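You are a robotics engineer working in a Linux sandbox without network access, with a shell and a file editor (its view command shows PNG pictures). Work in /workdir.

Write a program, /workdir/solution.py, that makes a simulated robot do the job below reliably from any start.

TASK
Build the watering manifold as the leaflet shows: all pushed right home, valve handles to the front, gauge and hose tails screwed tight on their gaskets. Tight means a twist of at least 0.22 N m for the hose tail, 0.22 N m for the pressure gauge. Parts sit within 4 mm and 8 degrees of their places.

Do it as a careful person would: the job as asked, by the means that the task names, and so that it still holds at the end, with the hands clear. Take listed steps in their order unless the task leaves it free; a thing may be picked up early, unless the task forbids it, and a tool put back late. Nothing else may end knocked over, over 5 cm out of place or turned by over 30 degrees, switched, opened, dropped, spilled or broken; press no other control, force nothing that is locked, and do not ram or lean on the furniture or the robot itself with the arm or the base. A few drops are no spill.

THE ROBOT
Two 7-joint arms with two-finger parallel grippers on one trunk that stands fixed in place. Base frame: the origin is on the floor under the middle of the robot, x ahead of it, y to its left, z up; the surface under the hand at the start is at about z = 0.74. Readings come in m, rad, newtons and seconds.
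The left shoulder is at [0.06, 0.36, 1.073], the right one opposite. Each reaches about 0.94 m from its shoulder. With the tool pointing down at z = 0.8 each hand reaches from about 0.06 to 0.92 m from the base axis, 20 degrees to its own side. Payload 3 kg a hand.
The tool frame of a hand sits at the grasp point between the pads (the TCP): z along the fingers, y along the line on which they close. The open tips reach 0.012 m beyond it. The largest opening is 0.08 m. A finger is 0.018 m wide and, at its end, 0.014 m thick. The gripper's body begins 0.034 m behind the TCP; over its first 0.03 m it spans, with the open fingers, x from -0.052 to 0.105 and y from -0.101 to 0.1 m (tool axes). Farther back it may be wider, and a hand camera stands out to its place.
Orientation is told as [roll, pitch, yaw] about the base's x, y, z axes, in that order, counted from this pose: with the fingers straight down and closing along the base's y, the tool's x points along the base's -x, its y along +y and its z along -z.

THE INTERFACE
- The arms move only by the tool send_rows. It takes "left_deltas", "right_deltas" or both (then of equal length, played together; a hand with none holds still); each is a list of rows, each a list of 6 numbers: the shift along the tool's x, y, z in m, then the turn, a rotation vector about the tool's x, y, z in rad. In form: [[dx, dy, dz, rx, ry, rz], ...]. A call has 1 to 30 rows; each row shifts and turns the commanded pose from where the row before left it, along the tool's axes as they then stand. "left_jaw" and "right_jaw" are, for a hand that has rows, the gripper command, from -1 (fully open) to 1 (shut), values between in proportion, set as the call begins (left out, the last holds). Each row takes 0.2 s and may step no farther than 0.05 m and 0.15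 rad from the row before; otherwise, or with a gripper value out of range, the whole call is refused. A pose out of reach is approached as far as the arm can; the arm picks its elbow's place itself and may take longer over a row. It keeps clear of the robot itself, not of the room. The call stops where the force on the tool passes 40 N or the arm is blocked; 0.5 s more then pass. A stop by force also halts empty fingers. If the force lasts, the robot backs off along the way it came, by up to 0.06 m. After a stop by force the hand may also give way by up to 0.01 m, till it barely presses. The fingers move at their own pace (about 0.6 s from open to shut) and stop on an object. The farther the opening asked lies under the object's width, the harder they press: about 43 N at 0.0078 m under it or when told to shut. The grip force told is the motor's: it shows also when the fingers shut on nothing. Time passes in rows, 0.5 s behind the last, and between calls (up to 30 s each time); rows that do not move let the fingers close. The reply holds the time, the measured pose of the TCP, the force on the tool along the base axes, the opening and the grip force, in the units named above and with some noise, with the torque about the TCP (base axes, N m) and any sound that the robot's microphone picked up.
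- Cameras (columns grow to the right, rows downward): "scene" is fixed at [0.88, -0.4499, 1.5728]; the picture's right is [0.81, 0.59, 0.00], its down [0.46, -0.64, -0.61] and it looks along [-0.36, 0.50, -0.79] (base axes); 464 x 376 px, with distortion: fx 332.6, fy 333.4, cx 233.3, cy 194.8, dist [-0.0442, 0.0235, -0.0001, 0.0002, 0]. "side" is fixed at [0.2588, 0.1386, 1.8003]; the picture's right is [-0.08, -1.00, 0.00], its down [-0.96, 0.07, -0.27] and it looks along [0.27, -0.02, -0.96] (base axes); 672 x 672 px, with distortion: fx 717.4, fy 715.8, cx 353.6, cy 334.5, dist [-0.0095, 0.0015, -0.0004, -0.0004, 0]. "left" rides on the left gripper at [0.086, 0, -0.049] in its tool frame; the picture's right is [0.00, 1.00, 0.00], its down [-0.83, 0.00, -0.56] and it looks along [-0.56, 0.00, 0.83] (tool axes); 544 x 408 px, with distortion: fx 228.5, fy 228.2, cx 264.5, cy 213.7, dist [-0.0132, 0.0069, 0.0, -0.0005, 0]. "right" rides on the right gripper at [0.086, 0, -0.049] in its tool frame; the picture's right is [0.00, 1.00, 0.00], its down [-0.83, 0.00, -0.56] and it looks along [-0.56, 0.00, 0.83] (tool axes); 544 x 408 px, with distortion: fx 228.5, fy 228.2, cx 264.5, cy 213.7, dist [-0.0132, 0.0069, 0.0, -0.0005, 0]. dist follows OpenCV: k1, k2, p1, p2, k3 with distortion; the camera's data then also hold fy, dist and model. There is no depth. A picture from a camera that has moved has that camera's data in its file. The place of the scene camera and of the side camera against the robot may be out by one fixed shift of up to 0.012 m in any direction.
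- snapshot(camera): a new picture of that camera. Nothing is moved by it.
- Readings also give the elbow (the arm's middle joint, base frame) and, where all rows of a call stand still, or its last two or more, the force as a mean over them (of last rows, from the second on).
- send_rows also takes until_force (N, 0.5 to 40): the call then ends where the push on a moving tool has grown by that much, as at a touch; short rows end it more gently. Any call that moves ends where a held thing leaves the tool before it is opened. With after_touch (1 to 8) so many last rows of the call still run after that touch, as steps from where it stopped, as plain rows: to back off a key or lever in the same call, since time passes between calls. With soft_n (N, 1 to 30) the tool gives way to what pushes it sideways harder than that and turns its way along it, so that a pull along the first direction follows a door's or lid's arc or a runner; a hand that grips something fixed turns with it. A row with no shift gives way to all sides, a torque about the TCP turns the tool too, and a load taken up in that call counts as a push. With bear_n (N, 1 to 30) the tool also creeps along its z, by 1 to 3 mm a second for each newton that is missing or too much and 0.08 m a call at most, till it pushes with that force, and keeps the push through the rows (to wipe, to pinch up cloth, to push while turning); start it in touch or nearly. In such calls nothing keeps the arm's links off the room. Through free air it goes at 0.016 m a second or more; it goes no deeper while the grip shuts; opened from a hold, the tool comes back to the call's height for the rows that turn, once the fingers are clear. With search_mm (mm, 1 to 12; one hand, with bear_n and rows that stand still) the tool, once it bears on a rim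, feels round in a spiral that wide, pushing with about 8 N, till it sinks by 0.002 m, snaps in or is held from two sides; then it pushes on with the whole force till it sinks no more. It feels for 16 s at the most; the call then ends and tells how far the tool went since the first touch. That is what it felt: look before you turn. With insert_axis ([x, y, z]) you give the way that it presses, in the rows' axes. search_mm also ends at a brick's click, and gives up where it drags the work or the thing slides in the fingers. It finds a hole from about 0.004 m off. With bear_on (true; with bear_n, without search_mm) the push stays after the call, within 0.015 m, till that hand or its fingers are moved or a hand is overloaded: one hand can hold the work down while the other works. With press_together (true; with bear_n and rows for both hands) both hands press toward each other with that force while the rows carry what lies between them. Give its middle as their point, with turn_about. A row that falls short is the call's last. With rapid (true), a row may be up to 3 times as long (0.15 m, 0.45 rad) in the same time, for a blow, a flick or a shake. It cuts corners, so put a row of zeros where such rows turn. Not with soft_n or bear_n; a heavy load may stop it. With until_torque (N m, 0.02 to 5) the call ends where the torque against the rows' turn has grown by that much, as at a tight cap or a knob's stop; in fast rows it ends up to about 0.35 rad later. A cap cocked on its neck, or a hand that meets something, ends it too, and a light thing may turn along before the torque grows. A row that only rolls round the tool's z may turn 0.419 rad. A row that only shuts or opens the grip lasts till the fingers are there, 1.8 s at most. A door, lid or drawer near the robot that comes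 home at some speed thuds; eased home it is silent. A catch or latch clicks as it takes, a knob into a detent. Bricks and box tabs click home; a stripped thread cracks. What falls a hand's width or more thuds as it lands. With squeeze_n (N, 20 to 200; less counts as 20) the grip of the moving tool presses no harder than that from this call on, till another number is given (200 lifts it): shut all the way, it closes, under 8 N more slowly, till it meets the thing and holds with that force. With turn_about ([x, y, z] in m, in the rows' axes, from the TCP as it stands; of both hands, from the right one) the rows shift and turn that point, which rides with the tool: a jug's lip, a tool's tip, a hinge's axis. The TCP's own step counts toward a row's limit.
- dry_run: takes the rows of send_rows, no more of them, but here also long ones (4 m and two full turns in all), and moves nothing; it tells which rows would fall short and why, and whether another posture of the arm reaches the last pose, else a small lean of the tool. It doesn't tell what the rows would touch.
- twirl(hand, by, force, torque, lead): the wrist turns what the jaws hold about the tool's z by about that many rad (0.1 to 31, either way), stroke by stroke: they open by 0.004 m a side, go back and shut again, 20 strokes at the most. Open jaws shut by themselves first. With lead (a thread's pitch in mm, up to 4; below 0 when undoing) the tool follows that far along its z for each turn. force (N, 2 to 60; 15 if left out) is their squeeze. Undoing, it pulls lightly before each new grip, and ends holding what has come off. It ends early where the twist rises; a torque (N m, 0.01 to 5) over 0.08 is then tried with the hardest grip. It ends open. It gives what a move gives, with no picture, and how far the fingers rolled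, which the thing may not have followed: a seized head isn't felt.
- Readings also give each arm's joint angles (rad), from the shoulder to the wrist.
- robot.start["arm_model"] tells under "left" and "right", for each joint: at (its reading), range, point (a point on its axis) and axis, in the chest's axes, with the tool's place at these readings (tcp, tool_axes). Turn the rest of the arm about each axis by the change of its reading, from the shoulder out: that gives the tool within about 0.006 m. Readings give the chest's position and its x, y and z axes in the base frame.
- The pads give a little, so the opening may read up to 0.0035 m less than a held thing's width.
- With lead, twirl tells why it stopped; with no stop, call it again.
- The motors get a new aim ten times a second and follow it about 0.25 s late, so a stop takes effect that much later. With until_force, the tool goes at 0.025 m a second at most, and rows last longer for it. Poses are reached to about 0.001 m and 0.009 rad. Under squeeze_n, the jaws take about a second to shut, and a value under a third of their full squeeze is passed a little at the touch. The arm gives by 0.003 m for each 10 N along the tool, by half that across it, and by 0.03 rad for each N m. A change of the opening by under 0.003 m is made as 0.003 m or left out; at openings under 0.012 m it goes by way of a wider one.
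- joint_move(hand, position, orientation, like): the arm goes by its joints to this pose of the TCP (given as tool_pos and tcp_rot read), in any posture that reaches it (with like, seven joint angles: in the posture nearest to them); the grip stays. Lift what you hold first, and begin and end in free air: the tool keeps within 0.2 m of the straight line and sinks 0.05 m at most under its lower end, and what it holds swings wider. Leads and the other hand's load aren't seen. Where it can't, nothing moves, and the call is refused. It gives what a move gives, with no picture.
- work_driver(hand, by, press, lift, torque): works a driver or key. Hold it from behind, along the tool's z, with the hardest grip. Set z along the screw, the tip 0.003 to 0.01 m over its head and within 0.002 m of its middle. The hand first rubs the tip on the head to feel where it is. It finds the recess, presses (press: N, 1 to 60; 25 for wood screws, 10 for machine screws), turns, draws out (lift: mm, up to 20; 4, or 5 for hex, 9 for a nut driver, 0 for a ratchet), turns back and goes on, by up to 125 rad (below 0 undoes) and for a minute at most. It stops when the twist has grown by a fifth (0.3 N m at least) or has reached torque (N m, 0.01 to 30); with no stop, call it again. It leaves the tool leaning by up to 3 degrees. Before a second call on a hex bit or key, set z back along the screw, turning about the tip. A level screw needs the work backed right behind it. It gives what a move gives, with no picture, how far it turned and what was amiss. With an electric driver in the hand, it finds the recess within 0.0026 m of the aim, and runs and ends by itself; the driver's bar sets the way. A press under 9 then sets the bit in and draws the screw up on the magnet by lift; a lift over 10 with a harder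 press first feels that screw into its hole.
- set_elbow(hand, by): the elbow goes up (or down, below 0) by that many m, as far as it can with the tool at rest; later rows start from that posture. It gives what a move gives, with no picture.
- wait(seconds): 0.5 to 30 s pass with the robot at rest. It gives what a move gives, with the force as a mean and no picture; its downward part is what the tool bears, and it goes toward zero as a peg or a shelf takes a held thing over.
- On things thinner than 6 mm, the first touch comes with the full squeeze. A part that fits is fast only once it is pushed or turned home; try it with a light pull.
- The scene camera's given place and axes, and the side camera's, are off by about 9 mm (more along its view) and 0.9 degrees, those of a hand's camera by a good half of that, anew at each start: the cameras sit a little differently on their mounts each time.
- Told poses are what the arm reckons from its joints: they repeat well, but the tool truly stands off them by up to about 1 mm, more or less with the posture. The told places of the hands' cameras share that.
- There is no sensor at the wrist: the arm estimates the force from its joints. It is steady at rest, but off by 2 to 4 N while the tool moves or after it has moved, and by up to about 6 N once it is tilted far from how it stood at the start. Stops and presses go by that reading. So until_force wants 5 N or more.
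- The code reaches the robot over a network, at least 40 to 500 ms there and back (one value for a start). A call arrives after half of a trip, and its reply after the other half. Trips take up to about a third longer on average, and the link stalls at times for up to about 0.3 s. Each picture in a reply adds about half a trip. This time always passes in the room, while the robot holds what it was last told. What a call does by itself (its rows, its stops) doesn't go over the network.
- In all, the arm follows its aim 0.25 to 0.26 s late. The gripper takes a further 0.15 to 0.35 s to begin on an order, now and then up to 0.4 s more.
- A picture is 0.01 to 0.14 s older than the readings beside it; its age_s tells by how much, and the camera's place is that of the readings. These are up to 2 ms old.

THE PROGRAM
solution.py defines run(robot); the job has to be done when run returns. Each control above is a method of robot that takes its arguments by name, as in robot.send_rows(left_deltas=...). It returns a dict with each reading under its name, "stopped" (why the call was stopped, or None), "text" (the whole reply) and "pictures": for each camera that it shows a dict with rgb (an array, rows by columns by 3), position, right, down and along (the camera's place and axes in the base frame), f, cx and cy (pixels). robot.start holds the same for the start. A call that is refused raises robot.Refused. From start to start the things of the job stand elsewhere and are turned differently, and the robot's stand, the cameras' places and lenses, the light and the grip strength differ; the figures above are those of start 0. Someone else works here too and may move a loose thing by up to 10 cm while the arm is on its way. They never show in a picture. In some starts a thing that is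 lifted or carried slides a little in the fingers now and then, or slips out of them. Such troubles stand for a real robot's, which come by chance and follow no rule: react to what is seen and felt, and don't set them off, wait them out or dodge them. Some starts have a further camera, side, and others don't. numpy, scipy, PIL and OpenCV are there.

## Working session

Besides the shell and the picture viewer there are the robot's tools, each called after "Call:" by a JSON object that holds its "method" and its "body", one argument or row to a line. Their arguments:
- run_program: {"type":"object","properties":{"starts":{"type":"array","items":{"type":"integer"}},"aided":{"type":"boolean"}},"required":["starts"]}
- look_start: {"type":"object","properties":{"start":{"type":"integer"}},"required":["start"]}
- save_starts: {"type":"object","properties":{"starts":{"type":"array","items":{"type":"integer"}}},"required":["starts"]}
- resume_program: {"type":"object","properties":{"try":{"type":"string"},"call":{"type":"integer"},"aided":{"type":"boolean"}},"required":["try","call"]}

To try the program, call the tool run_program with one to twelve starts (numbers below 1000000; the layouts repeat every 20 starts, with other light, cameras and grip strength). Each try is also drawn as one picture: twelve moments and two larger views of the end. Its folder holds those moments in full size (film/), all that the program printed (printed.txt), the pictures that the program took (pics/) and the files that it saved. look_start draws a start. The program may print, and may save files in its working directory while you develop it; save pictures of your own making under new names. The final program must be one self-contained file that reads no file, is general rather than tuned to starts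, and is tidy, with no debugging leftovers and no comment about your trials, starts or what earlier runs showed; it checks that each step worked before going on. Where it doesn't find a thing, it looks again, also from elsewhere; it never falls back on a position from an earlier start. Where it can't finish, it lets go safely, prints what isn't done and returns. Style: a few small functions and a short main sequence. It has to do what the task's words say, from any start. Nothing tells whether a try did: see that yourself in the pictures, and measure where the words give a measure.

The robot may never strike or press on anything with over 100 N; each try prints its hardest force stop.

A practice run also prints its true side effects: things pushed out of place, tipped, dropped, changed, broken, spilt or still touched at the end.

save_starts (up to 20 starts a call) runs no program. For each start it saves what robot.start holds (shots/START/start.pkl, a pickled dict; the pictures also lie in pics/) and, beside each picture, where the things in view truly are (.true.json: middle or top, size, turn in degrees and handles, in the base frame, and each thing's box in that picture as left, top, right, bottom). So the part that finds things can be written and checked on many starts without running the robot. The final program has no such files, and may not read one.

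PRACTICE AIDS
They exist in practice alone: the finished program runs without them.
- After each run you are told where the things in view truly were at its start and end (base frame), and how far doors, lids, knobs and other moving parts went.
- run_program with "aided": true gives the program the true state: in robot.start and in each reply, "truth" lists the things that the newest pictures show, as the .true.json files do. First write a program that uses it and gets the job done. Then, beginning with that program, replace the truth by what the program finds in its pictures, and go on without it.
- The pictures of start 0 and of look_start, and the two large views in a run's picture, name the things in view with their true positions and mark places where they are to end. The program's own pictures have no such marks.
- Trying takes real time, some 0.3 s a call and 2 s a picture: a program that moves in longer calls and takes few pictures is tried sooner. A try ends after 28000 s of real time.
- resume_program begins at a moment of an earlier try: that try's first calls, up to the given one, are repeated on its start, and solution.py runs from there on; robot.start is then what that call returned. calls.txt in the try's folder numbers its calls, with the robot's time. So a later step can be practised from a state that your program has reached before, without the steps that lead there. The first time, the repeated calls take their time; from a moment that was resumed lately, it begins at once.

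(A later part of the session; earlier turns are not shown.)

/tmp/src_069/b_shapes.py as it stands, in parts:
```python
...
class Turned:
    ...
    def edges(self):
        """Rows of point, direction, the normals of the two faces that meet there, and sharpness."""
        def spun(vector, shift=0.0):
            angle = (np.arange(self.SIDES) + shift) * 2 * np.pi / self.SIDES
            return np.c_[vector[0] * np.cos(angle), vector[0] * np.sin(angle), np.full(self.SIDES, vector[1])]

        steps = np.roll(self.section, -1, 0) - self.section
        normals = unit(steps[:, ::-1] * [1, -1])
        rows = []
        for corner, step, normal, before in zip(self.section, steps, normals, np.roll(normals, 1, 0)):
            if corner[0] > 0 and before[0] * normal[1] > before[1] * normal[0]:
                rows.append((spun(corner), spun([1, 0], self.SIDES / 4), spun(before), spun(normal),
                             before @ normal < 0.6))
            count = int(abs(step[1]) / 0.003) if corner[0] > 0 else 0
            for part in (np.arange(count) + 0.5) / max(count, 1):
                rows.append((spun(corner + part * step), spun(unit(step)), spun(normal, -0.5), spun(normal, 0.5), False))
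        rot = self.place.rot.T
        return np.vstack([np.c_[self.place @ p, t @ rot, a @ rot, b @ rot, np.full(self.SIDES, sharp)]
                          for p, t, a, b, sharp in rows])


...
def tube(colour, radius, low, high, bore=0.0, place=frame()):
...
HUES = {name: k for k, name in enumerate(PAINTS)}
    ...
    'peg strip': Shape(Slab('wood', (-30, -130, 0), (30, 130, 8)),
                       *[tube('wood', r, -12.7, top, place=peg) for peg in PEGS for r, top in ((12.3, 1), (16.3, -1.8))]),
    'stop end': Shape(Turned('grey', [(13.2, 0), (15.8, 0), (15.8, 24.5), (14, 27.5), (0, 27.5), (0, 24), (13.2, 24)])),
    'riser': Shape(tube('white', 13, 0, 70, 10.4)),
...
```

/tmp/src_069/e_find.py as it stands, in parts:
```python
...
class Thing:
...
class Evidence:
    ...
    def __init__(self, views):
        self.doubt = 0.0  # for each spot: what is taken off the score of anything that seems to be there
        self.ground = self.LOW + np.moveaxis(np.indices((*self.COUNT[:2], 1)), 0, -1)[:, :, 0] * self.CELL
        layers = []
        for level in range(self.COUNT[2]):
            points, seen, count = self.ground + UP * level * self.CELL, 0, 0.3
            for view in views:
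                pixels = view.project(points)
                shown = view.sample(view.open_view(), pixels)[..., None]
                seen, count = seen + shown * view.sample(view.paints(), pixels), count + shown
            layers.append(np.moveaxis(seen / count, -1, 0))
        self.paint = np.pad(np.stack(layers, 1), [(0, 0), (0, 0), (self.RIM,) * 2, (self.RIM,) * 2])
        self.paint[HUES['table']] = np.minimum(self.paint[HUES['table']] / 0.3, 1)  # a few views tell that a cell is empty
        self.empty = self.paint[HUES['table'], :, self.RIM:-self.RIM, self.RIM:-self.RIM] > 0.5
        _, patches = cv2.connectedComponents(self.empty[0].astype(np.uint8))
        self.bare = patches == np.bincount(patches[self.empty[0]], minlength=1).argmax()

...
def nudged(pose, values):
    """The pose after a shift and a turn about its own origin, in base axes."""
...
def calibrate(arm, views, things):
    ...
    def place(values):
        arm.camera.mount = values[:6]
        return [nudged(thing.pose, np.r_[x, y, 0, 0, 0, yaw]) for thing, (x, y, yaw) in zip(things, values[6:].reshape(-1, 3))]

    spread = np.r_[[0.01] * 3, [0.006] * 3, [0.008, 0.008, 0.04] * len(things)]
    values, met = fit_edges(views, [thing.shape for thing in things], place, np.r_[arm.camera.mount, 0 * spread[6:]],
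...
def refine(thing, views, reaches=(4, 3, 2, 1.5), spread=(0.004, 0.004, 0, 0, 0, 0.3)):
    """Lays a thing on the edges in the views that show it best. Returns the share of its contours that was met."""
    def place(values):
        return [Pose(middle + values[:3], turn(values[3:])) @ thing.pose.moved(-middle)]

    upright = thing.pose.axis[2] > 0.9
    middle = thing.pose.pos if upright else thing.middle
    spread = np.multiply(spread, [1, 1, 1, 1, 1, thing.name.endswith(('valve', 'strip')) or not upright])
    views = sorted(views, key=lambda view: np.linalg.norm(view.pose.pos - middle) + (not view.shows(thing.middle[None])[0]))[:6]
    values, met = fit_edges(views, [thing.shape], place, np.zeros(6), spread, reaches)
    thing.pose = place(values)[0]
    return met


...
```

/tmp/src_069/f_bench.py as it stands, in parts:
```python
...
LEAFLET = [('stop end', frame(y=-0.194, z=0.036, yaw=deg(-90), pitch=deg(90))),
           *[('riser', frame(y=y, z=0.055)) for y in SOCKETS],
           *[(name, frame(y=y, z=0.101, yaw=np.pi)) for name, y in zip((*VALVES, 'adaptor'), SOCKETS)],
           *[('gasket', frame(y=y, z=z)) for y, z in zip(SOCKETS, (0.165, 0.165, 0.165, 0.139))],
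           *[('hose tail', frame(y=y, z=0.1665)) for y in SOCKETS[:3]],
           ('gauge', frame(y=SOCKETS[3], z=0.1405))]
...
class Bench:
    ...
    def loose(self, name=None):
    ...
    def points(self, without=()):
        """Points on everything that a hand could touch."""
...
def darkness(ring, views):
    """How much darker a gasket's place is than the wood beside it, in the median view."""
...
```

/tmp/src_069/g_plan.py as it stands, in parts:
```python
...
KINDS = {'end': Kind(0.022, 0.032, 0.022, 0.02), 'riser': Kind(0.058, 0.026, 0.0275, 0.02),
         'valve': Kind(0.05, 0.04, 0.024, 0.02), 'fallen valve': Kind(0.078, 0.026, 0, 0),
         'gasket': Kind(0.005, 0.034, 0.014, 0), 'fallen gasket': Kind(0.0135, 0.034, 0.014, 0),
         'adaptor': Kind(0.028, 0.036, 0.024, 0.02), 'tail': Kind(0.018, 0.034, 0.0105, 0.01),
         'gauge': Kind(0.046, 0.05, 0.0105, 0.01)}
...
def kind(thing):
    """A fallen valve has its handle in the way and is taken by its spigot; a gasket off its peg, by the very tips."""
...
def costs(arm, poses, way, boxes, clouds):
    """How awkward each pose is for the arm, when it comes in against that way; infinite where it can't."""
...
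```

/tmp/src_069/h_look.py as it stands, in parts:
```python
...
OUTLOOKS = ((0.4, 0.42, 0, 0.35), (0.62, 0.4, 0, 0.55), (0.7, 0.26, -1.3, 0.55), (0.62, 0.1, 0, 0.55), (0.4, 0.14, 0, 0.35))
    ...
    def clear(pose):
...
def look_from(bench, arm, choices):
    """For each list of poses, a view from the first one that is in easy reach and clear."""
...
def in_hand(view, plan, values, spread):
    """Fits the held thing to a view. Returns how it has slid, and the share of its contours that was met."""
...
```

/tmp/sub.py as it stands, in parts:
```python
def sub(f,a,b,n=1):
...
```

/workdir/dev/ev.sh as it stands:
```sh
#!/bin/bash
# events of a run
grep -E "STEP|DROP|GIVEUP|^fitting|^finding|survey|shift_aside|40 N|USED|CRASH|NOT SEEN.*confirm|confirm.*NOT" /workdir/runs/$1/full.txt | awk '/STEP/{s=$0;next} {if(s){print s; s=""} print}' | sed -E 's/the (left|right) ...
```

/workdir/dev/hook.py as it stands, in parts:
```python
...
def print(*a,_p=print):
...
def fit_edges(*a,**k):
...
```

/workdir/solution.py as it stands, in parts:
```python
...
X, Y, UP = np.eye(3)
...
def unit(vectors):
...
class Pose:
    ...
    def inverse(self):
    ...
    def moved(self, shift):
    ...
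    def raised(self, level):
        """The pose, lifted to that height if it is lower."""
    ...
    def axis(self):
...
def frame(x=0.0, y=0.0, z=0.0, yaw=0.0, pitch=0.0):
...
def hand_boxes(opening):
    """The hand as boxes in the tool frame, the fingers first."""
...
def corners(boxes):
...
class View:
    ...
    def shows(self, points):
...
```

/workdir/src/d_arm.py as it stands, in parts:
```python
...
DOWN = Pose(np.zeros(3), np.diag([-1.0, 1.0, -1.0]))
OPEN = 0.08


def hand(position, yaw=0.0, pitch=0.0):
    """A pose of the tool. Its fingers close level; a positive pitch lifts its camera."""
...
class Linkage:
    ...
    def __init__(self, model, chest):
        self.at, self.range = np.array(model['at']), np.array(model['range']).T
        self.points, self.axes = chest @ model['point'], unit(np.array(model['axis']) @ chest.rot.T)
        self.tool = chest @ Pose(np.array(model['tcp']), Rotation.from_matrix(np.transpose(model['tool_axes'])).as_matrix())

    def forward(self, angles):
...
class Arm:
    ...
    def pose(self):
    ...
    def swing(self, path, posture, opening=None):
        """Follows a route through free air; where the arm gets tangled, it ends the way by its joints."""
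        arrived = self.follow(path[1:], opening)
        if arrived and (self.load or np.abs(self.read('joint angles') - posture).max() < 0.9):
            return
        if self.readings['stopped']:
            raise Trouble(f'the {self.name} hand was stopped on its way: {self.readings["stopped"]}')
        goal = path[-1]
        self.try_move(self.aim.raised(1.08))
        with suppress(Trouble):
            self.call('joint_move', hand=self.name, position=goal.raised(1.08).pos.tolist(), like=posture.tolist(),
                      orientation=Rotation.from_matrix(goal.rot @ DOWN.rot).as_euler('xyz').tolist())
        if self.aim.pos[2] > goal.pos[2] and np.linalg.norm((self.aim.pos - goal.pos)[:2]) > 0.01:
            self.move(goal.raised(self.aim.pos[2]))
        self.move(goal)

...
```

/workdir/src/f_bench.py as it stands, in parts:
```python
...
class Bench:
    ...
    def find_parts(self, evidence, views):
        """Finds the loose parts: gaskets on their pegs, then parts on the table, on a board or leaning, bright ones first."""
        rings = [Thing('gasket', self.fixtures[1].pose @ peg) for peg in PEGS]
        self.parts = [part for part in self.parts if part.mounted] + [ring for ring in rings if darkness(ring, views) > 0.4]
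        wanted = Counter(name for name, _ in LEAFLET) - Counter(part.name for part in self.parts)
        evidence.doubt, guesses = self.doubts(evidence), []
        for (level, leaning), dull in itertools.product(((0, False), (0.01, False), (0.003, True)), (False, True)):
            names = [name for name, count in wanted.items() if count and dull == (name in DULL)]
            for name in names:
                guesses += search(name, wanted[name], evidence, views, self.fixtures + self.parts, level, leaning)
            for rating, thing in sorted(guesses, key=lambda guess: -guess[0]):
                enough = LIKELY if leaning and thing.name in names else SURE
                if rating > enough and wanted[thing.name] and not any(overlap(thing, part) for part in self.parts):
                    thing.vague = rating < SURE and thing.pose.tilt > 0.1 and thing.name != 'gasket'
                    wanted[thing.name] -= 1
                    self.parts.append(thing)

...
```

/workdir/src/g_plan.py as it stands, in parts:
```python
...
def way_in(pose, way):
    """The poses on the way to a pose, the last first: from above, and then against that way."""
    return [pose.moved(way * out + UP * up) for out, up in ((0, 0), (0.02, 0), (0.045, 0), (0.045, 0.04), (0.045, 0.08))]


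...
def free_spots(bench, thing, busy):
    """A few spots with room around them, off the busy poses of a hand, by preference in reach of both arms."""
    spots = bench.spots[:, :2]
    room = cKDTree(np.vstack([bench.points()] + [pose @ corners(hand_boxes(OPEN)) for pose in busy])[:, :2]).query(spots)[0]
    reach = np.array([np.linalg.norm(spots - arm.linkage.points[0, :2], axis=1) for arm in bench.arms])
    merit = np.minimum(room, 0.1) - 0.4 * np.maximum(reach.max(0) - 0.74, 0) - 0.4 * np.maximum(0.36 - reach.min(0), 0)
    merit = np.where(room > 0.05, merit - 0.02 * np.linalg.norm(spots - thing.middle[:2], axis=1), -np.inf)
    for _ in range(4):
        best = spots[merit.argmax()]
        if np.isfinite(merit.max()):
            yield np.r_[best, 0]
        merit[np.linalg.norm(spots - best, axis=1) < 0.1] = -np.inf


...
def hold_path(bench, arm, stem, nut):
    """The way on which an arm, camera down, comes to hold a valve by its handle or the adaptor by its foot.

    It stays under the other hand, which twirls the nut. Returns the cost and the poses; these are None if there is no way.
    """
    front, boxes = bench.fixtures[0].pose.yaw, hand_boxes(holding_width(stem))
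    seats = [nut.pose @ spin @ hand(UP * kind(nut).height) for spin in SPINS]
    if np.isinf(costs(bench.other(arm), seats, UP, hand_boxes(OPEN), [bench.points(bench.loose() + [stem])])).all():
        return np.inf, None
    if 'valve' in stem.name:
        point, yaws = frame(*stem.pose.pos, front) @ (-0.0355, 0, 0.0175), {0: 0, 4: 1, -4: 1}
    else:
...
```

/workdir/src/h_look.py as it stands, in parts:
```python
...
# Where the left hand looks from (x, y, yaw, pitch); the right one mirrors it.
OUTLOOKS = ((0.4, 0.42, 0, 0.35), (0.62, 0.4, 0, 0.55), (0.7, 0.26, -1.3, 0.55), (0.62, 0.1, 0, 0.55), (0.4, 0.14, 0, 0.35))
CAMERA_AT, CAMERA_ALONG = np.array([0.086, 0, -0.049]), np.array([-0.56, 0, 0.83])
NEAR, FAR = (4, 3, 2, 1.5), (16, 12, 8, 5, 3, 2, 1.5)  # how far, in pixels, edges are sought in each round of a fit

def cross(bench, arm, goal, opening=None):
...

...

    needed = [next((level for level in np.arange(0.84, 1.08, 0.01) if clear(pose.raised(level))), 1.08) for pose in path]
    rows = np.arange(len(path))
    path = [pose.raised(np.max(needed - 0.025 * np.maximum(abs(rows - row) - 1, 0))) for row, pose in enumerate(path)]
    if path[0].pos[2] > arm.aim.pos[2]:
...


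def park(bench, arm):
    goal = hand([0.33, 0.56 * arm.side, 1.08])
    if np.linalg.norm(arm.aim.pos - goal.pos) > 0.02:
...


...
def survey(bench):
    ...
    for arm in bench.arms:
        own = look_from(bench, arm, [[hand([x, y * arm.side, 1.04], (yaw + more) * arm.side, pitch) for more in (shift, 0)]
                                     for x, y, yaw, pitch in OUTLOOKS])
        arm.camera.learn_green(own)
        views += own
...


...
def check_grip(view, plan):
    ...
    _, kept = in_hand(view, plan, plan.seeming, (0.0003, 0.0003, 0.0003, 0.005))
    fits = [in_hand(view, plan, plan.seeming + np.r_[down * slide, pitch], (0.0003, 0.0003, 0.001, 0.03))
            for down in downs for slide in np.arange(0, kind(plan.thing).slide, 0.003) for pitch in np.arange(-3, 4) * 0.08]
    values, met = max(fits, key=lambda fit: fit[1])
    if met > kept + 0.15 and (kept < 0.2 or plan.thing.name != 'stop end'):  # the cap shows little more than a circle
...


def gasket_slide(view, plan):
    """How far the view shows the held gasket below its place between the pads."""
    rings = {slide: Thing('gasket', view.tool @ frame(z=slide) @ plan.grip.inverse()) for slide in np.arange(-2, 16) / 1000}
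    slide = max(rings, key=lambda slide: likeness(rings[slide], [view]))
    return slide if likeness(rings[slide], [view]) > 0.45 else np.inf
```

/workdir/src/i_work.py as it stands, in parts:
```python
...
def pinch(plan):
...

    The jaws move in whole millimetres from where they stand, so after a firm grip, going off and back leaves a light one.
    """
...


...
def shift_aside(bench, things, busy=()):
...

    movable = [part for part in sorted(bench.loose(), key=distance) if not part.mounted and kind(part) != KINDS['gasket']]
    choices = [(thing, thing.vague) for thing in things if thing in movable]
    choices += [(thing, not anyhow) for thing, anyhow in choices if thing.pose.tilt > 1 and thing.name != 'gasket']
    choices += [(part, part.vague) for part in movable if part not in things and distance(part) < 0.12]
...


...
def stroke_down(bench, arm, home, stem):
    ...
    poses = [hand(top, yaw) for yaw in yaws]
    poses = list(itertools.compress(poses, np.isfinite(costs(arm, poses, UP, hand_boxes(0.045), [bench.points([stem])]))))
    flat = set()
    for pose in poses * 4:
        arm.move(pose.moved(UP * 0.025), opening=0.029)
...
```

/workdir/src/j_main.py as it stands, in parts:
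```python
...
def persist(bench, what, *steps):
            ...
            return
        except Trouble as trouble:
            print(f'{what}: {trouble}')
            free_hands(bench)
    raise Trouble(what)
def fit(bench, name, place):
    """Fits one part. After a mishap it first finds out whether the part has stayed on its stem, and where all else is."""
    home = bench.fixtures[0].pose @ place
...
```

```bash
cd /workdir; cat > /tmp/e2.py <<'E'
import sys; sys.path.insert(0,'/tmp')
from sub import *
b='src/b_shapes.py'
sub(b,'''                rows.append((spun(corner + part * step), spun(unit(step)), spun(normal, -0.5), spun(normal, 0.5), False))
''','''                rows.append((spun(corner + part * step), spun(unit(step)), spun(normal, -0.5), spun(normal, 0.5), 0))
''')
sub(b,'''                       *[tube('wood', r, -12.7, top, place=peg) for peg in PEGS for r, top in ((12.3, 1), (16.3, -1.8))]),
''','''                       *[tube('wood', radius, -12.7, top, place=peg)
                         for peg in PEGS for radius, top in ((12.3, 1), (16.3, -1.8))]),
''')
d='src/d_arm.py'
sub(d,'''        self.tool = chest @ Pose(np.array(model['tcp']), Rotation.from_matrix(np.transpose(model['tool_axes'])).as_matrix())
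''','''        facing = Rotation.from_matrix(np.transpose(model['tool_axes'])).as_matrix()
        self.tool = chest @ Pose(np.array(model['tcp']), facing)
''')
e='src/e_find.py'
sub(e,'''        self.paint[HUES['table']] = np.minimum(self.paint[HUES['table']] / 0.3, 1)  # a few views tell that a cell is empty
''','''        self.paint[HUES['table']] = np.minimum(self.paint[HUES['table']] / 0.3, 1)  # a few views prove a cell empty
''')
sub(e,'''        return [nudged(thing.pose, np.r_[x, y, 0, 0, 0, yaw]) for thing, (x, y, yaw) in zip(things, values[6:].reshape(-1, 3))]
''','''        return [nudged(thing.pose, np.r_[x, y, 0, 0, 0, yaw])
                for thing, (x, y, yaw) in zip(things, values[6:].reshape(-1, 3))]
''')
sub(e,'''    views = sorted(views, key=lambda view: np.linalg.norm(view.pose.pos - middle) + (not view.shows(thing.middle[None])[0]))[:6]
    values, met = fit_edges(views, [thing.shape], place, np.zeros(6), spread, reaches)
''','''    values, met = fit_edges(sorted(views, key=remoteness)[:6], [thing.shape], place, np.zeros(6), spread, reaches)
''')
sub(e,'''    upright = thing.pose.axis[2] > 0.9
    middle =''','''    def remoteness(view):
        return np.linalg.norm(view.pose.pos - middle) + (not view.shows(thing.middle[None])[0])

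    upright = thing.pose.axis[2] > 0.9
    middle =''')
f='src/f_bench.py'
sub(f,'"""Finds the loose parts: gaskets on their pegs, then parts on the table, on a board or leaning, bright ones first."""','"""Finds the loose parts: gaskets on pegs, then parts on the table, on a board or leaning, bright ones first."""')
sub(f,'''        self.parts = [part for part in self.parts if part.mounted] + [ring for ring in rings if darkness(ring, views) > 0.4]
''','''        self.parts = [part for part in self.parts if part.mounted]
        self.parts += [ring for ring in rings if darkness(ring, views) > 0.4]
''')
g='src/g_plan.py'
sub(g,'''    return [pose.moved(way * out + UP * up) for out, up in ((0, 0), (0.02, 0), (0.045, 0), (0.045, 0.04), (0.045, 0.08))]
''','''    steps = (0, 0), (0.02, 0), (0.045, 0), (0.045, 0.04), (0.045, 0.08)
    return [pose.moved(way * out + UP * up) for out, up in steps]
''')
sub(g,'''    spots = bench.spots[:, :2]
    room = cKDTree(np.vstack([bench.points()] + [pose @ corners(hand_boxes(OPEN)) for pose in busy])[:, :2]).query(spots)[0]
''','''    spots, taken = bench.spots[:, :2], np.vstack([bench.points()] + [pose @ corners(hand_boxes(OPEN)) for pose in busy])
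    room = cKDTree(taken[:, :2]).query(spots)[0]
''')
sub(g,'''    It stays under the other hand, which twirls the nut. Returns the cost and the poses; these are None if there is no way.
''','''    It stays under the other hand, which twirls the nut. Returns the cost and the poses, None if there is no way.
''')
h='src/h_look.py'
sub(h,'''OUTLOOKS = ((0.4, 0.42, 0, 0.35), (0.62, 0.4, 0, 0.55), (0.7, 0.26, -1.3, 0.55), (0.62, 0.1, 0, 0.55), (0.4, 0.14, 0, 0.35))
''','''OUTLOOKS = ((0.4, 0.42, 0, 0.35), (0.62, 0.4, 0, 0.55), (0.7, 0.26, -1.3, 0.55), (0.62, 0.1, 0, 0.55),
            (0.4, 0.14, 0, 0.35))
''')
sub(h,'''    needed = [next((level for level in np.arange(0.84, 1.08, 0.01) if clear(pose.raised(level))), 1.08) for pose in path]
    rows = np.arange(len(path))
''','''    levels, rows = np.arange(0.84, HIGH, 0.01), np.arange(len(path))
    needed = [next((level for level in levels if clear(pose.raised(level))), HIGH) for pose in path]
''')
sub(h,'goal = hand([0.33, 0.56 * arm.side, 1.08])','goal = hand([0.33, 0.56 * arm.side, HIGH])')
sub(d,'raised(1.08)','raised(HIGH)',0)
sub(d,'OPEN = 0.08\n','OPEN = 0.08\nHIGH = 1.08  # at this height a hand passes over everything\n')
sub(h,'''        own = look_from(bench, arm, [[hand([x, y * arm.side, 1.04], (yaw + more) * arm.side, pitch) for more in (shift, 0)]
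                                     for x, y, yaw, pitch in OUTLOOKS])
''','''        own = look_from(bench, arm, [[hand([x, y * arm.side, 1.04], (yaw + more) * arm.side, pitch)
                                      for more in (shift, 0)] for x, y, yaw, pitch in OUTLOOKS])
''')
sub(h,'''    fits = [in_hand(view, plan, plan.seeming + np.r_[down * slide, pitch], (0.0003, 0.0003, 0.001, 0.03))
            for down in downs for slide in np.arange(0, kind(plan.thing).slide, 0.003) for pitch in np.arange(-3, 4) * 0.08]
''','''    slides, pitches = np.arange(0, kind(plan.thing).slide, 0.003), np.arange(-3, 4) * 0.08
    fits = [in_hand(view, plan, plan.seeming + np.r_[down * slide, pitch], (0.0003, 0.0003, 0.001, 0.03))
            for down, slide, pitch in itertools.product(downs, slides, pitches)]
''')
sub(h,'''    rings = {slide: Thing('gasket', view.tool @ frame(z=slide) @ plan.grip.inverse()) for slide in np.arange(-2, 16) / 1000}
''','''    rings = {slide: Thing('gasket', view.tool @ frame(z=slide) @ plan.grip.inverse())
             for slide in np.arange(-2, 16) / 1000}
''')
w='src/i_work.py'
sub(w,'The jaws move in whole millimetres from where they stand, so after a firm grip, going off and back leaves a light one.','The jaws move in whole millimetres from where they stand: after a firm grip, going off and back leaves a light one.')
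sub(w,'''    movable = [part for part in sorted(bench.loose(), key=distance) if not part.mounted and kind(part) != KINDS['gasket']]
''','''    movable = sorted((part for part in bench.loose() if not part.mounted and kind(part) != KINDS['gasket']), key=distance)
''' if 0 else '''    movable = [part for part in sorted(bench.loose(), key=distance)
               if not part.mounted and kind(part) != KINDS['gasket']]
''')
sub(w,'''    poses = list(itertools.compress(poses, np.isfinite(costs(arm, poses, UP, hand_boxes(0.045), [bench.points([stem])]))))
    flat = set()
''','''    possible = np.isfinite(costs(arm, poses, UP, hand_boxes(0.045), [bench.points([stem])]))
    poses, flat = list(itertools.compress(poses, possible)), set()
''')
m='src/j_main.py'
sub(m,'"""Fits one part. After a mishap it first finds out whether the part has stayed on its stem, and where all else is."""','"""Fits one part. After a mishap it first finds out whether the part is on its stem, and where all else is."""')
sub(m,'''    except Trouble as trouble:
        print(f'not done: {trouble}, and what comes after it')
''','''    except Trouble:
        done = sum(part.fitted for part in bench.parts)
        print('not done:', ', '.join(name for name, _ in LEAFLET[done:]))
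''')
E
python /tmp/e2.py; grep -nE '^.{121,}$' src/*.py | cut -c1-175; dev/build.sh; python -m pyflakes solution.py 2>&1 | head; python -c "import solution" ; dev/build.sh dev/hook.py
```

```text
python3.13: No module named pyflakes
```

Call:
{"method": "run_program", "body": {
  "starts": [37,39,24,28],
  "aided": true
}}

```text
start 37: the program ran to its end; ended at 1750 s after 818 calls; force stops 0; side effects: none; picture: runs/070_start37/film.png
truly, at the start (base frame, m): white riser middle [0.494, 0.445, 0.775], turned 91.0 degrees; red outlet valve middle [0.668, 0.258, 0.778], turned -65.0 degrees; black gasket middle [0.467, 0.146, 0.761], turned -98.0 degrees; white riser middle [0.375, 0.341, 0.775], turned -74.0 degrees; blue outlet valve middle [0.647, 0.398, 0.778], turned -63.0 degrees; black gasket middle [0.458, 0.082, 0.761], turned -98.0 degrees; white riser middle [0.629, -0.041, 0.775], turned 46.0 degrees; yellow outlet valve middle [0.51, 0.335, 0.778], turned -105.0 degrees; black gasket middle [0.449, 0.017, 0.761], turned -98.0 degrees; white riser middle [0.588, 0.284, 0.775], turned 45.0 degrees; threaded adaptor middle [0.682, 0.048, 0.765], turned -154.0 degrees; black gasket middle [0.44, -0.047, 0.761], turned -98.0 degrees; grey stop end middle [0.441, -0.143, 0.754], turned -39.0 degrees; hose tail middle [0.358, 0.023, 0.754], turned -126.0 degrees; hose tail middle [0.325, -0.053, 0.761], turned -112.0 degrees; hose tail middle [0.331, -0.147, 0.761], turned -76.0 degrees
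truly, at the end (base frame, m): white riser middle [0.568, 0.097, 0.83], turned 45.0 degrees; red outlet valve middle [0.557, 0.192, 0.879], turned -90.0 degrees; black gasket middle [0.568, 0.002, 0.905], turned -142.0 degrees; white riser middle [0.568, 0.002, 0.83], turned -105.0 degrees; blue outlet valve middle [0.557, 0.097, 0.879], turned -90.0 degrees; black gasket middle [0.568, 0.097, 0.905], turned -102.0 degrees; white riser middle [0.568, 0.192, 0.83], turned 60.0 degrees; yellow outlet valve middle [0.557, 0.002, 0.879], turned -91.0 degrees; black gasket middle [0.567, 0.192, 0.905], turned -97.0 degrees; white riser middle [0.568, -0.093, 0.83], turned -30.0 degrees; threaded adaptor middle [0.568, -0.093, 0.866], turned 150.0 degrees; black gasket middle [0.568, -0.093, 0.879], turned -134.0 degrees; grey stop end middle [0.568, -0.158, 0.776], turned -180.0 degrees; hose tail middle [0.568, 0.097, 0.928], turned 120.0 degrees; hose tail middle [0.568, 0.002, 0.928], turned 113.0 degrees; hose tail middle [0.568, 0.192, 0.928], turned -76.0 degrees
1750 #818 END real 2884

start 39: the program ran to its end; ended at 2860 s after 1608 calls; force stops 0; side effects: mf ring is still touched; picture: runs/070_start39/film.png
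truly, at the start (base frame, m): white riser middle [0.622, 0.284, 0.775], turned -42.0 degrees; red outlet valve middle [0.549, 0.453, 0.778], turned -111.0 degrees; black gasket middle [0.401, 0.292, 0.761], turned -84.0 degrees; white riser middle [0.273, 0.298, 0.775], turned -52.0 degrees; blue outlet valve middle [0.293, 0.401, 0.778], turned -141.0 degrees; black gasket middle [0.407, 0.227, 0.761], turned -84.0 degrees; white riser middle [0.453, 0.563, 0.775], turned -143.0 degrees; yellow outlet valve middle [0.437, 0.39, 0.778], turned -84.0 degrees; black gasket middle [0.413, 0.162, 0.761], turned -84.0 degrees; white riser middle [0.58, 0.141, 0.775], turned 144.0 degrees; threaded adaptor middle [0.569, -0.069, 0.765], turned -75.0 degrees; black gasket middle [0.42, 0.097, 0.761], turned -84.0 degrees; grey stop end middle [0.651, -0.043, 0.754], turned -53.0 degrees; hose tail middle [0.291, 0.105, 0.761], turned -117.0 degrees; hose tail middle [0.283, 0.025, 0.754], turned -73.0 degrees; hose tail middle [0.437, 0.01, 0.761], turned -107.0 degrees
truly, at the end (base frame, m): white riser middle [0.518, 0.007, 0.83], turned -60.0 degrees; red outlet valve middle [0.507, 0.291, 0.879], turned -85.0 degrees; black gasket middle [0.518, 0.198, 0.905], turned -76.0 degrees; white riser middle [0.518, 0.103, 0.83], turned -61.0 degrees; blue outlet valve middle [0.507, 0.198, 0.879], turned -90.0 degrees; black gasket middle [0.518, 0.291, 0.905], turned -144.0 degrees; white riser middle [0.518, 0.292, 0.83], turned 173.0 degrees; yellow outlet valve middle [0.507, 0.103, 0.879], turned -91.0 degrees; black gasket middle [0.336, 0.589, 1.079], turned 179.0 degrees; white riser middle [0.518, 0.198, 0.83], turned 145.0 degrees; threaded adaptor middle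 [0.518, 0.007, 0.866], turned -135.0 degrees; black gasket middle [0.516, 0.234, 0.794], turned 133.0 degrees; grey stop end middle [0.518, -0.058, 0.776], turned -180.0 degrees; hose tail middle [0.291, 0.105, 0.761], turned -117.0 degrees; hose tail middle [0.283, 0.025, 0.754], turned -73.0 degrees; hose tail middle [0.437, 0.01, 0.761], turned -107.0 degrees
not done: gasket, hose tail, hose tail, hose tail, gauge
2860 #1608 END real 4728

start 24: the program ran to its end; ended at 1679 s after 761 calls; force stops 0; side effects: none; picture: runs/070_start24/film.png
truly, at the start (base frame, m): white riser middle [0.624, 0.365, 0.775], turned 35.0 degrees; red outlet valve middle [0.714, 0.268, 0.778], turned 163.0 degrees; black gasket middle [0.52, 0.236, 0.761], turned -88.0 degrees; white riser middle [0.755, 0.092, 0.775], turned -179.0 degrees; blue outlet valve middle [0.692, 0.377, 0.778], turned 166.0 degrees; black gasket middle [0.523, 0.171, 0.761], turned -88.0 degrees; white riser middle [0.393, 0.142, 0.775], turned -83.0 degrees; yellow outlet valve middle [0.417, 0.23, 0.778], turned -86.0 degrees; black gasket middle [0.525, 0.106, 0.761], turned -88.0 degrees; white riser middle [0.46, 0.317, 0.775], turned 35.0 degrees; threaded adaptor middle [0.356, 0.065, 0.765], turned -55.0 degrees; black gasket middle [0.528, 0.041, 0.761], turned -88.0 degrees; grey stop end middle [0.729, 0.031, 0.754], turned 69.0 degrees; hose tail middle [0.449, 0.064, 0.761], turned -100.0 degrees; hose tail middle [0.517, -0.079, 0.754], turned 7.0 degrees; hose tail middle [0.365, -0.111, 0.754], turned -162.0 degrees
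truly, at the end (base frame, m): white riser middle [0.618, 0.242, 0.83], turned 0.0 degrees; red outlet valve middle [0.608, 0.242, 0.879], turned -91.0 degrees; black gasket middle [0.617, 0.147, 0.905], turned -135.0 degrees; white riser middle [0.618, -0.043, 0.83], turned 165.0 degrees; blue outlet valve middle [0.607, 0.147, 0.879], turned -91.0 degrees; black gasket middle [0.618, 0.052, 0.905], turned -154.0 degrees; white riser middle [0.618, 0.052, 0.83], turned -119.0 degrees; yellow outlet valve middle [0.607, 0.052, 0.879], turned -91.0 degrees; black gasket middle [0.618, 0.242, 0.905], turned -135.0 degrees; white riser middle [0.618, 0.147, 0.83], turned 14.0 degrees; threaded adaptor middle [0.618, -0.043, 0.866], turned -59.0 degrees; black gasket middle [0.619, -0.043, 0.879], turned -106.0 degrees; grey stop end middle [0.618, -0.108, 0.776], turned 180.0 degrees; hose tail middle [0.618, 0.242, 0.928], turned -98.0 degrees; hose tail middle [0.618, 0.147, 0.928], turned -173.0 degrees; hose tail middle [0.618, 0.052, 0.928], turned 83.0 degrees
1679 #761 END real 2878

start 28: the program ran to its end; ended at 2001 s after 1028 calls; force stops 0; side effects: mf ring on the floor; picture: runs/070_start28/film.png
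truly, at the start (base frame, m): white riser middle [0.395, 0.488, 0.775], turned 111.0 degrees; red outlet valve middle [0.581, 0.393, 0.778], turned -91.0 degrees; black gasket middle [0.394, 0.26, 0.761], turned -86.0 degrees; white riser middle [0.27, 0.3, 0.775], turned 148.0 degrees; blue outlet valve middle [0.576, 0.477, 0.778], turned -126.0 degrees; black gasket middle [0.399, 0.196, 0.761], turned -86.0 degrees; white riser middle [0.583, 0.053, 0.775], turned 68.0 degrees; yellow outlet valve middle [0.385, 0.386, 0.778], turned -112.0 degrees; black gasket middle [0.404, 0.131, 0.761], turned -86.0 degrees; white riser middle [0.616, 0.206, 0.775], turned 164.0 degrees; threaded adaptor middle [0.426, -0.015, 0.765], turned -126.0 degrees; black gasket middle [0.409, 0.066, 0.761], turned -86.0 degrees; grey stop end middle [0.36, -0.142, 0.754], turned -18.0 degrees; hose tail middle [0.27, 0.156, 0.761], turned -77.0 degrees; hose tail middle [0.322, 0.045, 0.754], turned 81.0 degrees; hose tail middle [0.298, -0.043, 0.754], turned -73.0 degrees
truly, at the end (base frame, m): white riser middle [0.518, 0.008, 0.83], turned 51.0 degrees; red outlet valve middle [0.507, 0.293, 0.879], turned -91.0 degrees; black gasket middle [0.429, 0.235, 0.749], turned 82.0 degrees; white riser middle [0.518, 0.103, 0.83], turned 134.0 degrees; blue outlet valve middle [0.508, 0.2, 0.879], turned -103.0 degrees; black gasket middle [0.518, 0.198, 0.905], turned -75.0 degrees; white riser middle [0.518, 0.292, 0.83], turned 83.0 degrees; yellow outlet valve middle [0.507, 0.103, 0.879], turned -91.0 degrees; black gasket middle [-0.001, -0.931, 0.018], turned -6.0 degrees; white riser middle [0.518, 0.197, 0.83], turned 162.0 degrees; threaded adaptor middle [0.518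, 0.008, 0.866], turned -110.0 degrees; black gasket middle [0.518, 0.292, 0.905], turned -105.0 degrees; grey stop end middle [0.518, -0.059, 0.776], turned -180.0 degrees; hose tail middle [0.27, 0.156, 0.761], turned -77.0 degrees; hose tail middle [0.322, 0.045, 0.754], turned 81.0 degrees; hose tail middle [0.298, -0.043, 0.754], turned -73.0 degrees
not done: gasket, gasket, hose tail, hose tail, hose tail, gauge
2001 #1028 END real 2482
```

```bash
cd /workdir; sed -n '/STEP 9/,$p' runs/070_start28/full.txt | cut -c1-190 | head -90
```

```text
 450 #247 STEP 9 gasket
 450 #247 lay_gasket gasket left  tilt 0>0 cost 1.7 tilts 0 0 yaws -25 -45 [408.6  65.8 760.7] -> [518.7 292.  905. ]
 465 #251   v58 take gasket met 0.92 [409.1  65.5 760.7] d [ 0.5 -0.3  0. ] [0. 0. 0.] true [0.409, 0.066, 0.761] y-86 t0
 489 #271   v59 ring slide 1 w 0.0339 F 1.1
 491 #272     held w 0.0339 f 0.9
 497 #276   v60 ring slide -2 w 0.0339 F 1.1
 497 #276   v60 misplacement red valve met 0.58 [-0.3  0.5  0. ] true [0.507, 0.293, 0.879] y-91 t0
 501 #278     let go gap 5.9 lay_gasket
 514 #288     send_rows left [518.5 292.1 918.8] F [0.3, -0.1, 1.6] w 0.0288 UNTIL 
 527 #296     send_rows left [518.4 292.3 919.2] F [0.1, -0.2, 2.4] w 0.0288 UNTIL 
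 534 #298 STEP 10 gasket
 534 #298 lay_gasket gasket right  tilt 0>0 cost 1.7 tilts 0 0 yaws 34 44 [403.8 130.6 760.7] -> [518.4 197.  905. ]
 546 #302   v61 take gasket met 0.86 [403.2 131.2 760.7] d [-0.6  0.6  0. ] [0. 0. 0.] true [0.404, 0.131, 0.761] y-86 t0
 560 #314     send_rows right [403.8 131.4 765.8] F [-0.2, -0.2, -2.8] w 0.033 stopped in row 1 (right hand): the held thing left the tool 
 567 #318       pinch w 0.0330 F 40.1
 580 #325       pinch w 0.0339 F 2.1
 589 #332       pinch w 0.0339 F 0.3
 598 #339       pinch w 0.0339 F 2.0
 611 #346       pinch w 0.0339 F 1.7
 625 #353       pinch w 0.0339 F 1.9
 634 #360       pinch w 0.0339 F 0.3
 643 #367       pinch w 0.0339 F 2.3
fitting the gasket: the gasket could not be held lightly
 661 #376   v62 misplacement blue valve met 0.71 [ 0.3 -0.   0. ] true [0.508, 0.197, 0.879] y-90 t0
 665 #380     send_rows left [518.6 197.  915.6] F [-0.6, -0.5, 0.5] w 0.0288 UNTIL 
 706 #403 survey 17 [] v63
 706 #403 lay_gasket gasket right  tilt 0>0 cost 1.7 tilts 0 0 yaws 34 44 [403.3 130.9 760.7] -> [518.4 197.  905. ]
 722 #406   v73 take gasket met 0.63 [403.  131.8 760.7] d [-0.3  0.9  0. ] [0. 0. 0.] true [0.402, 0.13, 0.761] y-86 t0
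 742 #421   v74 ring slide 0 w 0.0339 F 1.3
 744 #422     held w 0.0339 f 1.2
 749 #426   v75 ring slide 0 w 0.0339 F 1.3
 749 #426   v75 misplacement blue valve met 0.59 [-0.9  0.   0. ] true [0.508, 0.197, 0.879] y-90 t0
 755 #429     let go gap 6.8 lay_gasket
 762 #434     send_rows right [517.7 196.9 919.7] F [1.7, -0.7, -1.6] w 0.0291 UNTIL 
fitting the gasket: the gasket is not on the spigot
 800 #453   v76 misplacement blue valve met 0.54 [0.  0.1 0. ] true [0.508, 0.2, 0.879] y-103 t0
 809 #462     send_rows left [518.2 197.1 915.6] F [-0.3, 0.5, 1.7] w 0.0291 UNTIL 
 848 #485 survey 17 ['gasket [398.8 199.4 761.4] t22 true [0.399, 0.196, 0.761] y-86 t0'] v77
 848 #485 lay_gasket gasket right  tilt 0>0 cost 1.7 tilts 0 0 yaws 34 44 [398.4 195.5 760.7] -> [518.4 197.  905. ]
 876 #488   v87 take gasket met 0.84 [398.1 196.3 760.7] d [-0.3  0.8  0. ] [0. 0. 0.] true [0.399, 0.196, 0.761] y-86 t0
 900 #507     SHORT try_move pinch take 7 from [398.  197.  766.9] to [398.1 196.3 779.7] err [-0.3 -1.5 -4.1] [-0.2  0.2  0.1] F [ 1.6 -0.7 -4.2] w 0.0339 q [ 0.8  0.8  0.3  1.8 -0.3  0.6  
 900 #508   v88 ring slide 2 w 0.0339 F 1.0
 902 #509     held w 0.0339 f 0.3
 907 #513   v89 ring slide 1 w 0.0339 F 1.0
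 907 #513   v89 misplacement blue valve met 0.47 [-0.8  0.6  0. ] true [0.508, 0.2, 0.879] y-103 t0
 919 #523     let go gap 6.4 lay_gasket
 934 #536     send_rows right [518.1 198.1 918.9] F [-0.2, -1.4, -0.3] w 0.0288 UNTIL 
 948 #544     send_rows right [518.2 197.6 919.1] F [1.5, 0.7, 0.3] w 0.0288 UNTIL 
 954 #546 STEP 11 gasket
 954 #546 lay_gasket gasket right  tilt 0>0 cost 1.8 tilts 0 0 yaws 4 44 [393.7 260.3 760.7] -> [518.2 102.  905. ]
 959 #549   v90 take gasket met 0.86 [393.5 260.5 760.7] d [-0.2  0.2  0. ] [0. 0. 0.] true [0.394, 0.26, 0.761] y-86 t0
 983 #568     SHORT try_move pinch take 7 from [393.2 260.9 767.2] to [393.5 260.5 779.7] err [ 0.3 -2.  -5.5] [ 0.4  0.1 -0.1] F [ 0.9 -0.2 -0.2] w 0.0336 q [ 0.9  0.9  0.2  1.5 -0.2  0.7  
 983 #569   v91 ring slide 4 w 0.0336 F 0.9
fitting the gasket: the gasket could not be held lightly
1004 #579   v92 misplacement yellow valve met 0.68 [0.  0.1 0. ] true [0.507, 0.102, 0.879] y-91 t0
1014 #589     send_rows left [518.4 102.  915.4] F [-2.1, -1.2, 0.7] w 0.0291 UNTIL 
1054 #612 survey 17 ['gasket [171.9  -4.8 766.2] t115 true [0.394, 0.247, 0.761] y-23 t44'] v93
1054 #612 lay_gasket gasket right  tilt 0>0 cost 1.8 tilts 0 0 yaws 3 44 [394.1 259.4 760.7] -> [518.2 102.  905. ]
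1081 #615   v103 take gasket met 0.59 [393.7 259.7 760.7] d [-0.5  0.4  0. ] [0. 0. 0.] true [0.394, 0.26, 0.761] y-89 t0
1098 #628   v104 ring slide inf w 0.0336 F 1.1
fitting the gasket: the gasket could not be held lightly
1119 #638   v105 misplacement yellow valve met 0.68 [ 0.  -0.2 -0. ] true [0.507, 0.102, 0.879] y-91 t0
1152 #659     send_rows right [ 399.  -420.2 1039.5] F [1.6, -0.1, -1.6] w 0.0798  {'heard': 'thud, thud'}
1154 #661     send_rows right [ 619.3 -400.6 1040. ] F [2.8, 0.4, -2.5] w 0.0798  {'heard': 'thud, thud'}
1166 #668 survey 16 ['gasket [430.1 236.7 746.2] t17 true [0.429, 0.235, 0.749] y82 t24'] v106
fitting the gasket: nothing can be shifted to make room
1204 #677   v116 misplacement yellow valve met 0.67 [ 0.1 -0.1 -0. ] true [0.507, 0.102, 0.879] y-91 t0
1214 #686     send_rows left [519.1 101.9 915.6] F [-1.2, -1.3, 0.8] w 0.0291 UNTIL 
1255 #709 survey 17 ['gasket [430.1 236.6 746.2] t17 true [0.429, 0.235, 0.749] y82 t24', 'gasket [428.4 232.1 752.4] t163 true [0.429, 0.235, 0.749] y82 t24'] v117
fitting the gasket: nothing can be shifted to make room
1295 #718   v127 misplacement yellow valve met 0.69 [ 0.1 -0.1  0. ] true [0.507, 0.102, 0.879] y-91 t0
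1300 #722     send_rows left [519.2 102.  915.4] F [0.4, -0.7, -0.4] w 0.0294 UNTIL 
1341 #745 survey 17 ['gasket [431.5 235.8 747.5] t22 true [0.429, 0.235, 0.749] y82 t24', 'gasket [430.7 238.3 753.5] t40 true [0.429, 0.235, 0.749] y82 t24'] v128
fitting the gasket: nothing can be shifted to make room
1382 #754   v138 misplacement yellow valve met 0.67 [0.5 0.1 0. ] true [0.507, 0.103, 0.879] y-91 t0
1386 #758     send_rows left [519.  102.6 915.4] F [-1.5, 1.3, 1.6] w 0.0288 UNTIL 
1427 #781 survey 16 ['gasket [431.3 235.8 747.3] t23 true [0.429, 0.235, 0.749] y82 t24'] v139
fitting the gasket: nothing can be shifted to make room
1465 #790   v149 misplacement yellow valve met 0.67 [0.2 0.2 0. ] true [0.507, 0.103, 0.879] y-91 t0
1473 #797     send_rows left [517.9 102.5 915.6] F [-0.4, 0.2, 0.9] w 0.0288 UNTIL 
1514 #820 survey 17 ['gasket [430.3 236.7 746.2] t17 true [0.429, 0.235, 0.749] y82 t24', 'gasket [170.1 184.2 761.4] t113 true [0.429, 0.235, 0.749] y82 t24'] v150
1514 #820 shift_aside gasket right  tilt 113>37 cost 2.0 tilts 41 33 yaws 0 120 [170.5 181.8 762.2] -> [ 398.4 -115.4  752.4]
1544 #823   v160 take gasket met 0.15 [170.5 181.8 762.2] d [0. 0. 0.] [0. 0. 0.] true [0.429, 0.235, 0.749] y82 t24
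fitting the gasket: the gasket is not seen where it should be
1564 #832   v161 misplacement yellow valve met 0.67 [0.4 0.2 0. ] true [0.507, 0.103, 0.879] y-91 t0
1571 #839     send_rows left [518.6 102.2 915.5] F [-1.6, 0.0, 1.2] w 0.0288 UNTIL 
1613 #862 survey 16 ['gasket [431.5 235.8 747.1] t23 true [0.429, 0.235, 0.749] y82 t24'] v162
fitting the gasket: nothing can be shifted to make room
1650 #871   v172 misplacement yellow valve met 0.66 [ 0.2 -0.   0. ] true [0.507, 0.103, 0.879] y-91 t0
1705 #905 survey 16 ['gasket [431.1 235.7 747.5] t23 true [0.429, 0.235, 0.749] y82 t24'] v173
```

```bash
cd /workdir; dev/ev.sh 070_start39 200 | head -60
```

```text
 77 #43 survey 17 [] v10
 77 #43 STEP 0 stop end
 77 #43 shift_aside adaptor left tilt 0>0 cost 0.3 tilts 0 0  [568.6 -68.2 740. ] -> [304. -95.9 741. ]
fitting the stop end: the part has slipped out of the left hand
 170 #85 survey 17 ['adaptor [ 599.7 -190.1 761.8] t113 true [0.6, -0.19, 0.762] y105 t114'] v24
 291 #145 STEP 3 riser
 306 #156 v48 held riser [0.3 0.4 0.4 0.1] 0.51 [ 0.1 0.4 19.2 1.3] 0.74 USED true-nominal(tool) [ 0.5 -0.3 20.7] t0 F25.8
 476 #267 STEP 8 adaptor
 476 #267 shift_aside adaptor left tilt 113>26 cost 1.9 tilts 27 59  [ 605.2 -211.5 771.4] -> [ 474.7 -221.2 747.9]
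 530 #301 STEP 9 gasket
fitting the gasket: the gasket is no longer held as it was taken
 650 #387 survey 16 [] v76
fitting the gasket: the gasket is not on the spigot
 824 #491 survey 17 ['gasket [171.3 -3. 765.8] t114 true [0.407, 0.227, 0.761] y-84 t0', 'gasket [839.1 568.1 750.8] t71 true [0.516, 0.234, 0.794] y133 t180'] v90
fitting the gasket: the gasket does not lie flat
fitting the gasket: the gasket does not lie flat
1235 #762 survey 16 ['gasket [518.5 295.7 905. ] t0 true [0.518, 0.291, 0.905] y-144 t0', 'gasket [399.9 286.9 763.3] t29 true [0.401, 0.292, 0.761] y-84 t0'] v105
1340 #824 STEP 11 gasket
1340 #824 shift_aside gasket right tilt 29>0 cost 0.7 tilts 14 14  [398.9 289.2 763.9] -> [ 620.4 -121.5 743. ]
fitting the gasket: the gasket could not be held lightly
1460 #905 survey 15 [] v120
fitting the gasket: no gasket is in sight
1554 #950 survey 16 ['gasket [170.6 -5.3 764.5] t115 true [0.516, 0.234, 0.794] y133 t180'] v131
1554 #950 shift_aside gasket left tilt 115>28 cost 1.8 tilts 54 31  [171. -7.7 765.3] -> [ 401.5 -224.4 750.2]
fitting the gasket: the gasket is not seen where it should be
1654 #1000 survey 15 [] v143
fitting the gasket: no gasket is in sight
1745 #1044 survey 16 ['gasket [519. 105.7 905. ] t0 true [0.518, 0.198, 0.905] y-76 t0'] v154
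1745 #1044 STEP 12 gasket
fitting the gasket: no gasket is in sight
1844 #1099 survey 16 [] v165
fitting the gasket: no gasket is in sight
1935 #1144 survey 16 [] v176
fitting the gasket: no gasket is in sight
2028 #1188 survey 17 ['gasket [168.9 -11.9 762. ] t115 true [0.516, 0.234, 0.794] y133 t180'] v187
2028 #1188 shift_aside gasket left tilt 115>28 cost 1.9 tilts 54 31  [169.4 -14.3 762.8] -> [ 397.5 -215.9 750.2]
fitting the gasket: the gasket is not seen where it should be
2128 #1236 survey 16 [] v199
fitting the gasket: no gasket is in sight
2213 #1277 survey 16 [] v210
fitting the gasket: no gasket is in sight
2300 #1317 survey 17 ['gasket [170.6 -6.3 764.8] t115 true [0.516, 0.234, 0.794] y133 t180'] v221
2300 #1317 shift_aside gasket left tilt 115>28 cost 1.8 tilts 54 31  [171. -8.7 765.6] -> [ 393.5 -220.4 750.1]
fitting the gasket: the gasket is not seen where it should be
2404 #1375 survey 16 [] v233
fitting the gasket: no gasket is in sight
2492 #1422 survey 17 ['gasket [171.5 -16.5 767.7] t115 true [0.516, 0.234, 0.794] y133 t180'] v244
2492 #1422 shift_aside gasket right tilt 115>28 cost 2.0 tilts 54 31  [172. -18.9 768.6] -> [305.9 -94.4 750.1]
fitting the gasket: the gasket is not seen where it should be
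2597 #1474 survey 16 [] v256
fitting the gasket: no gasket is in sight
2688 #1520 survey 16 [] v267
fitting the gasket: no gasket is in sight
2772 #1560 survey 17 ['gasket [169. -7.9 761.9] t115 true [0.516, 0.234, 0.794] y133 t180'] v278
2772 #1560 shift_aside gasket left tilt 115>28 cost 1.9 tilts 54 31  [169.4 -10.3 762.7] -> [ 389.5 -215.8 750.3]
fitting the gasket: the gasket could not be held lightly
```

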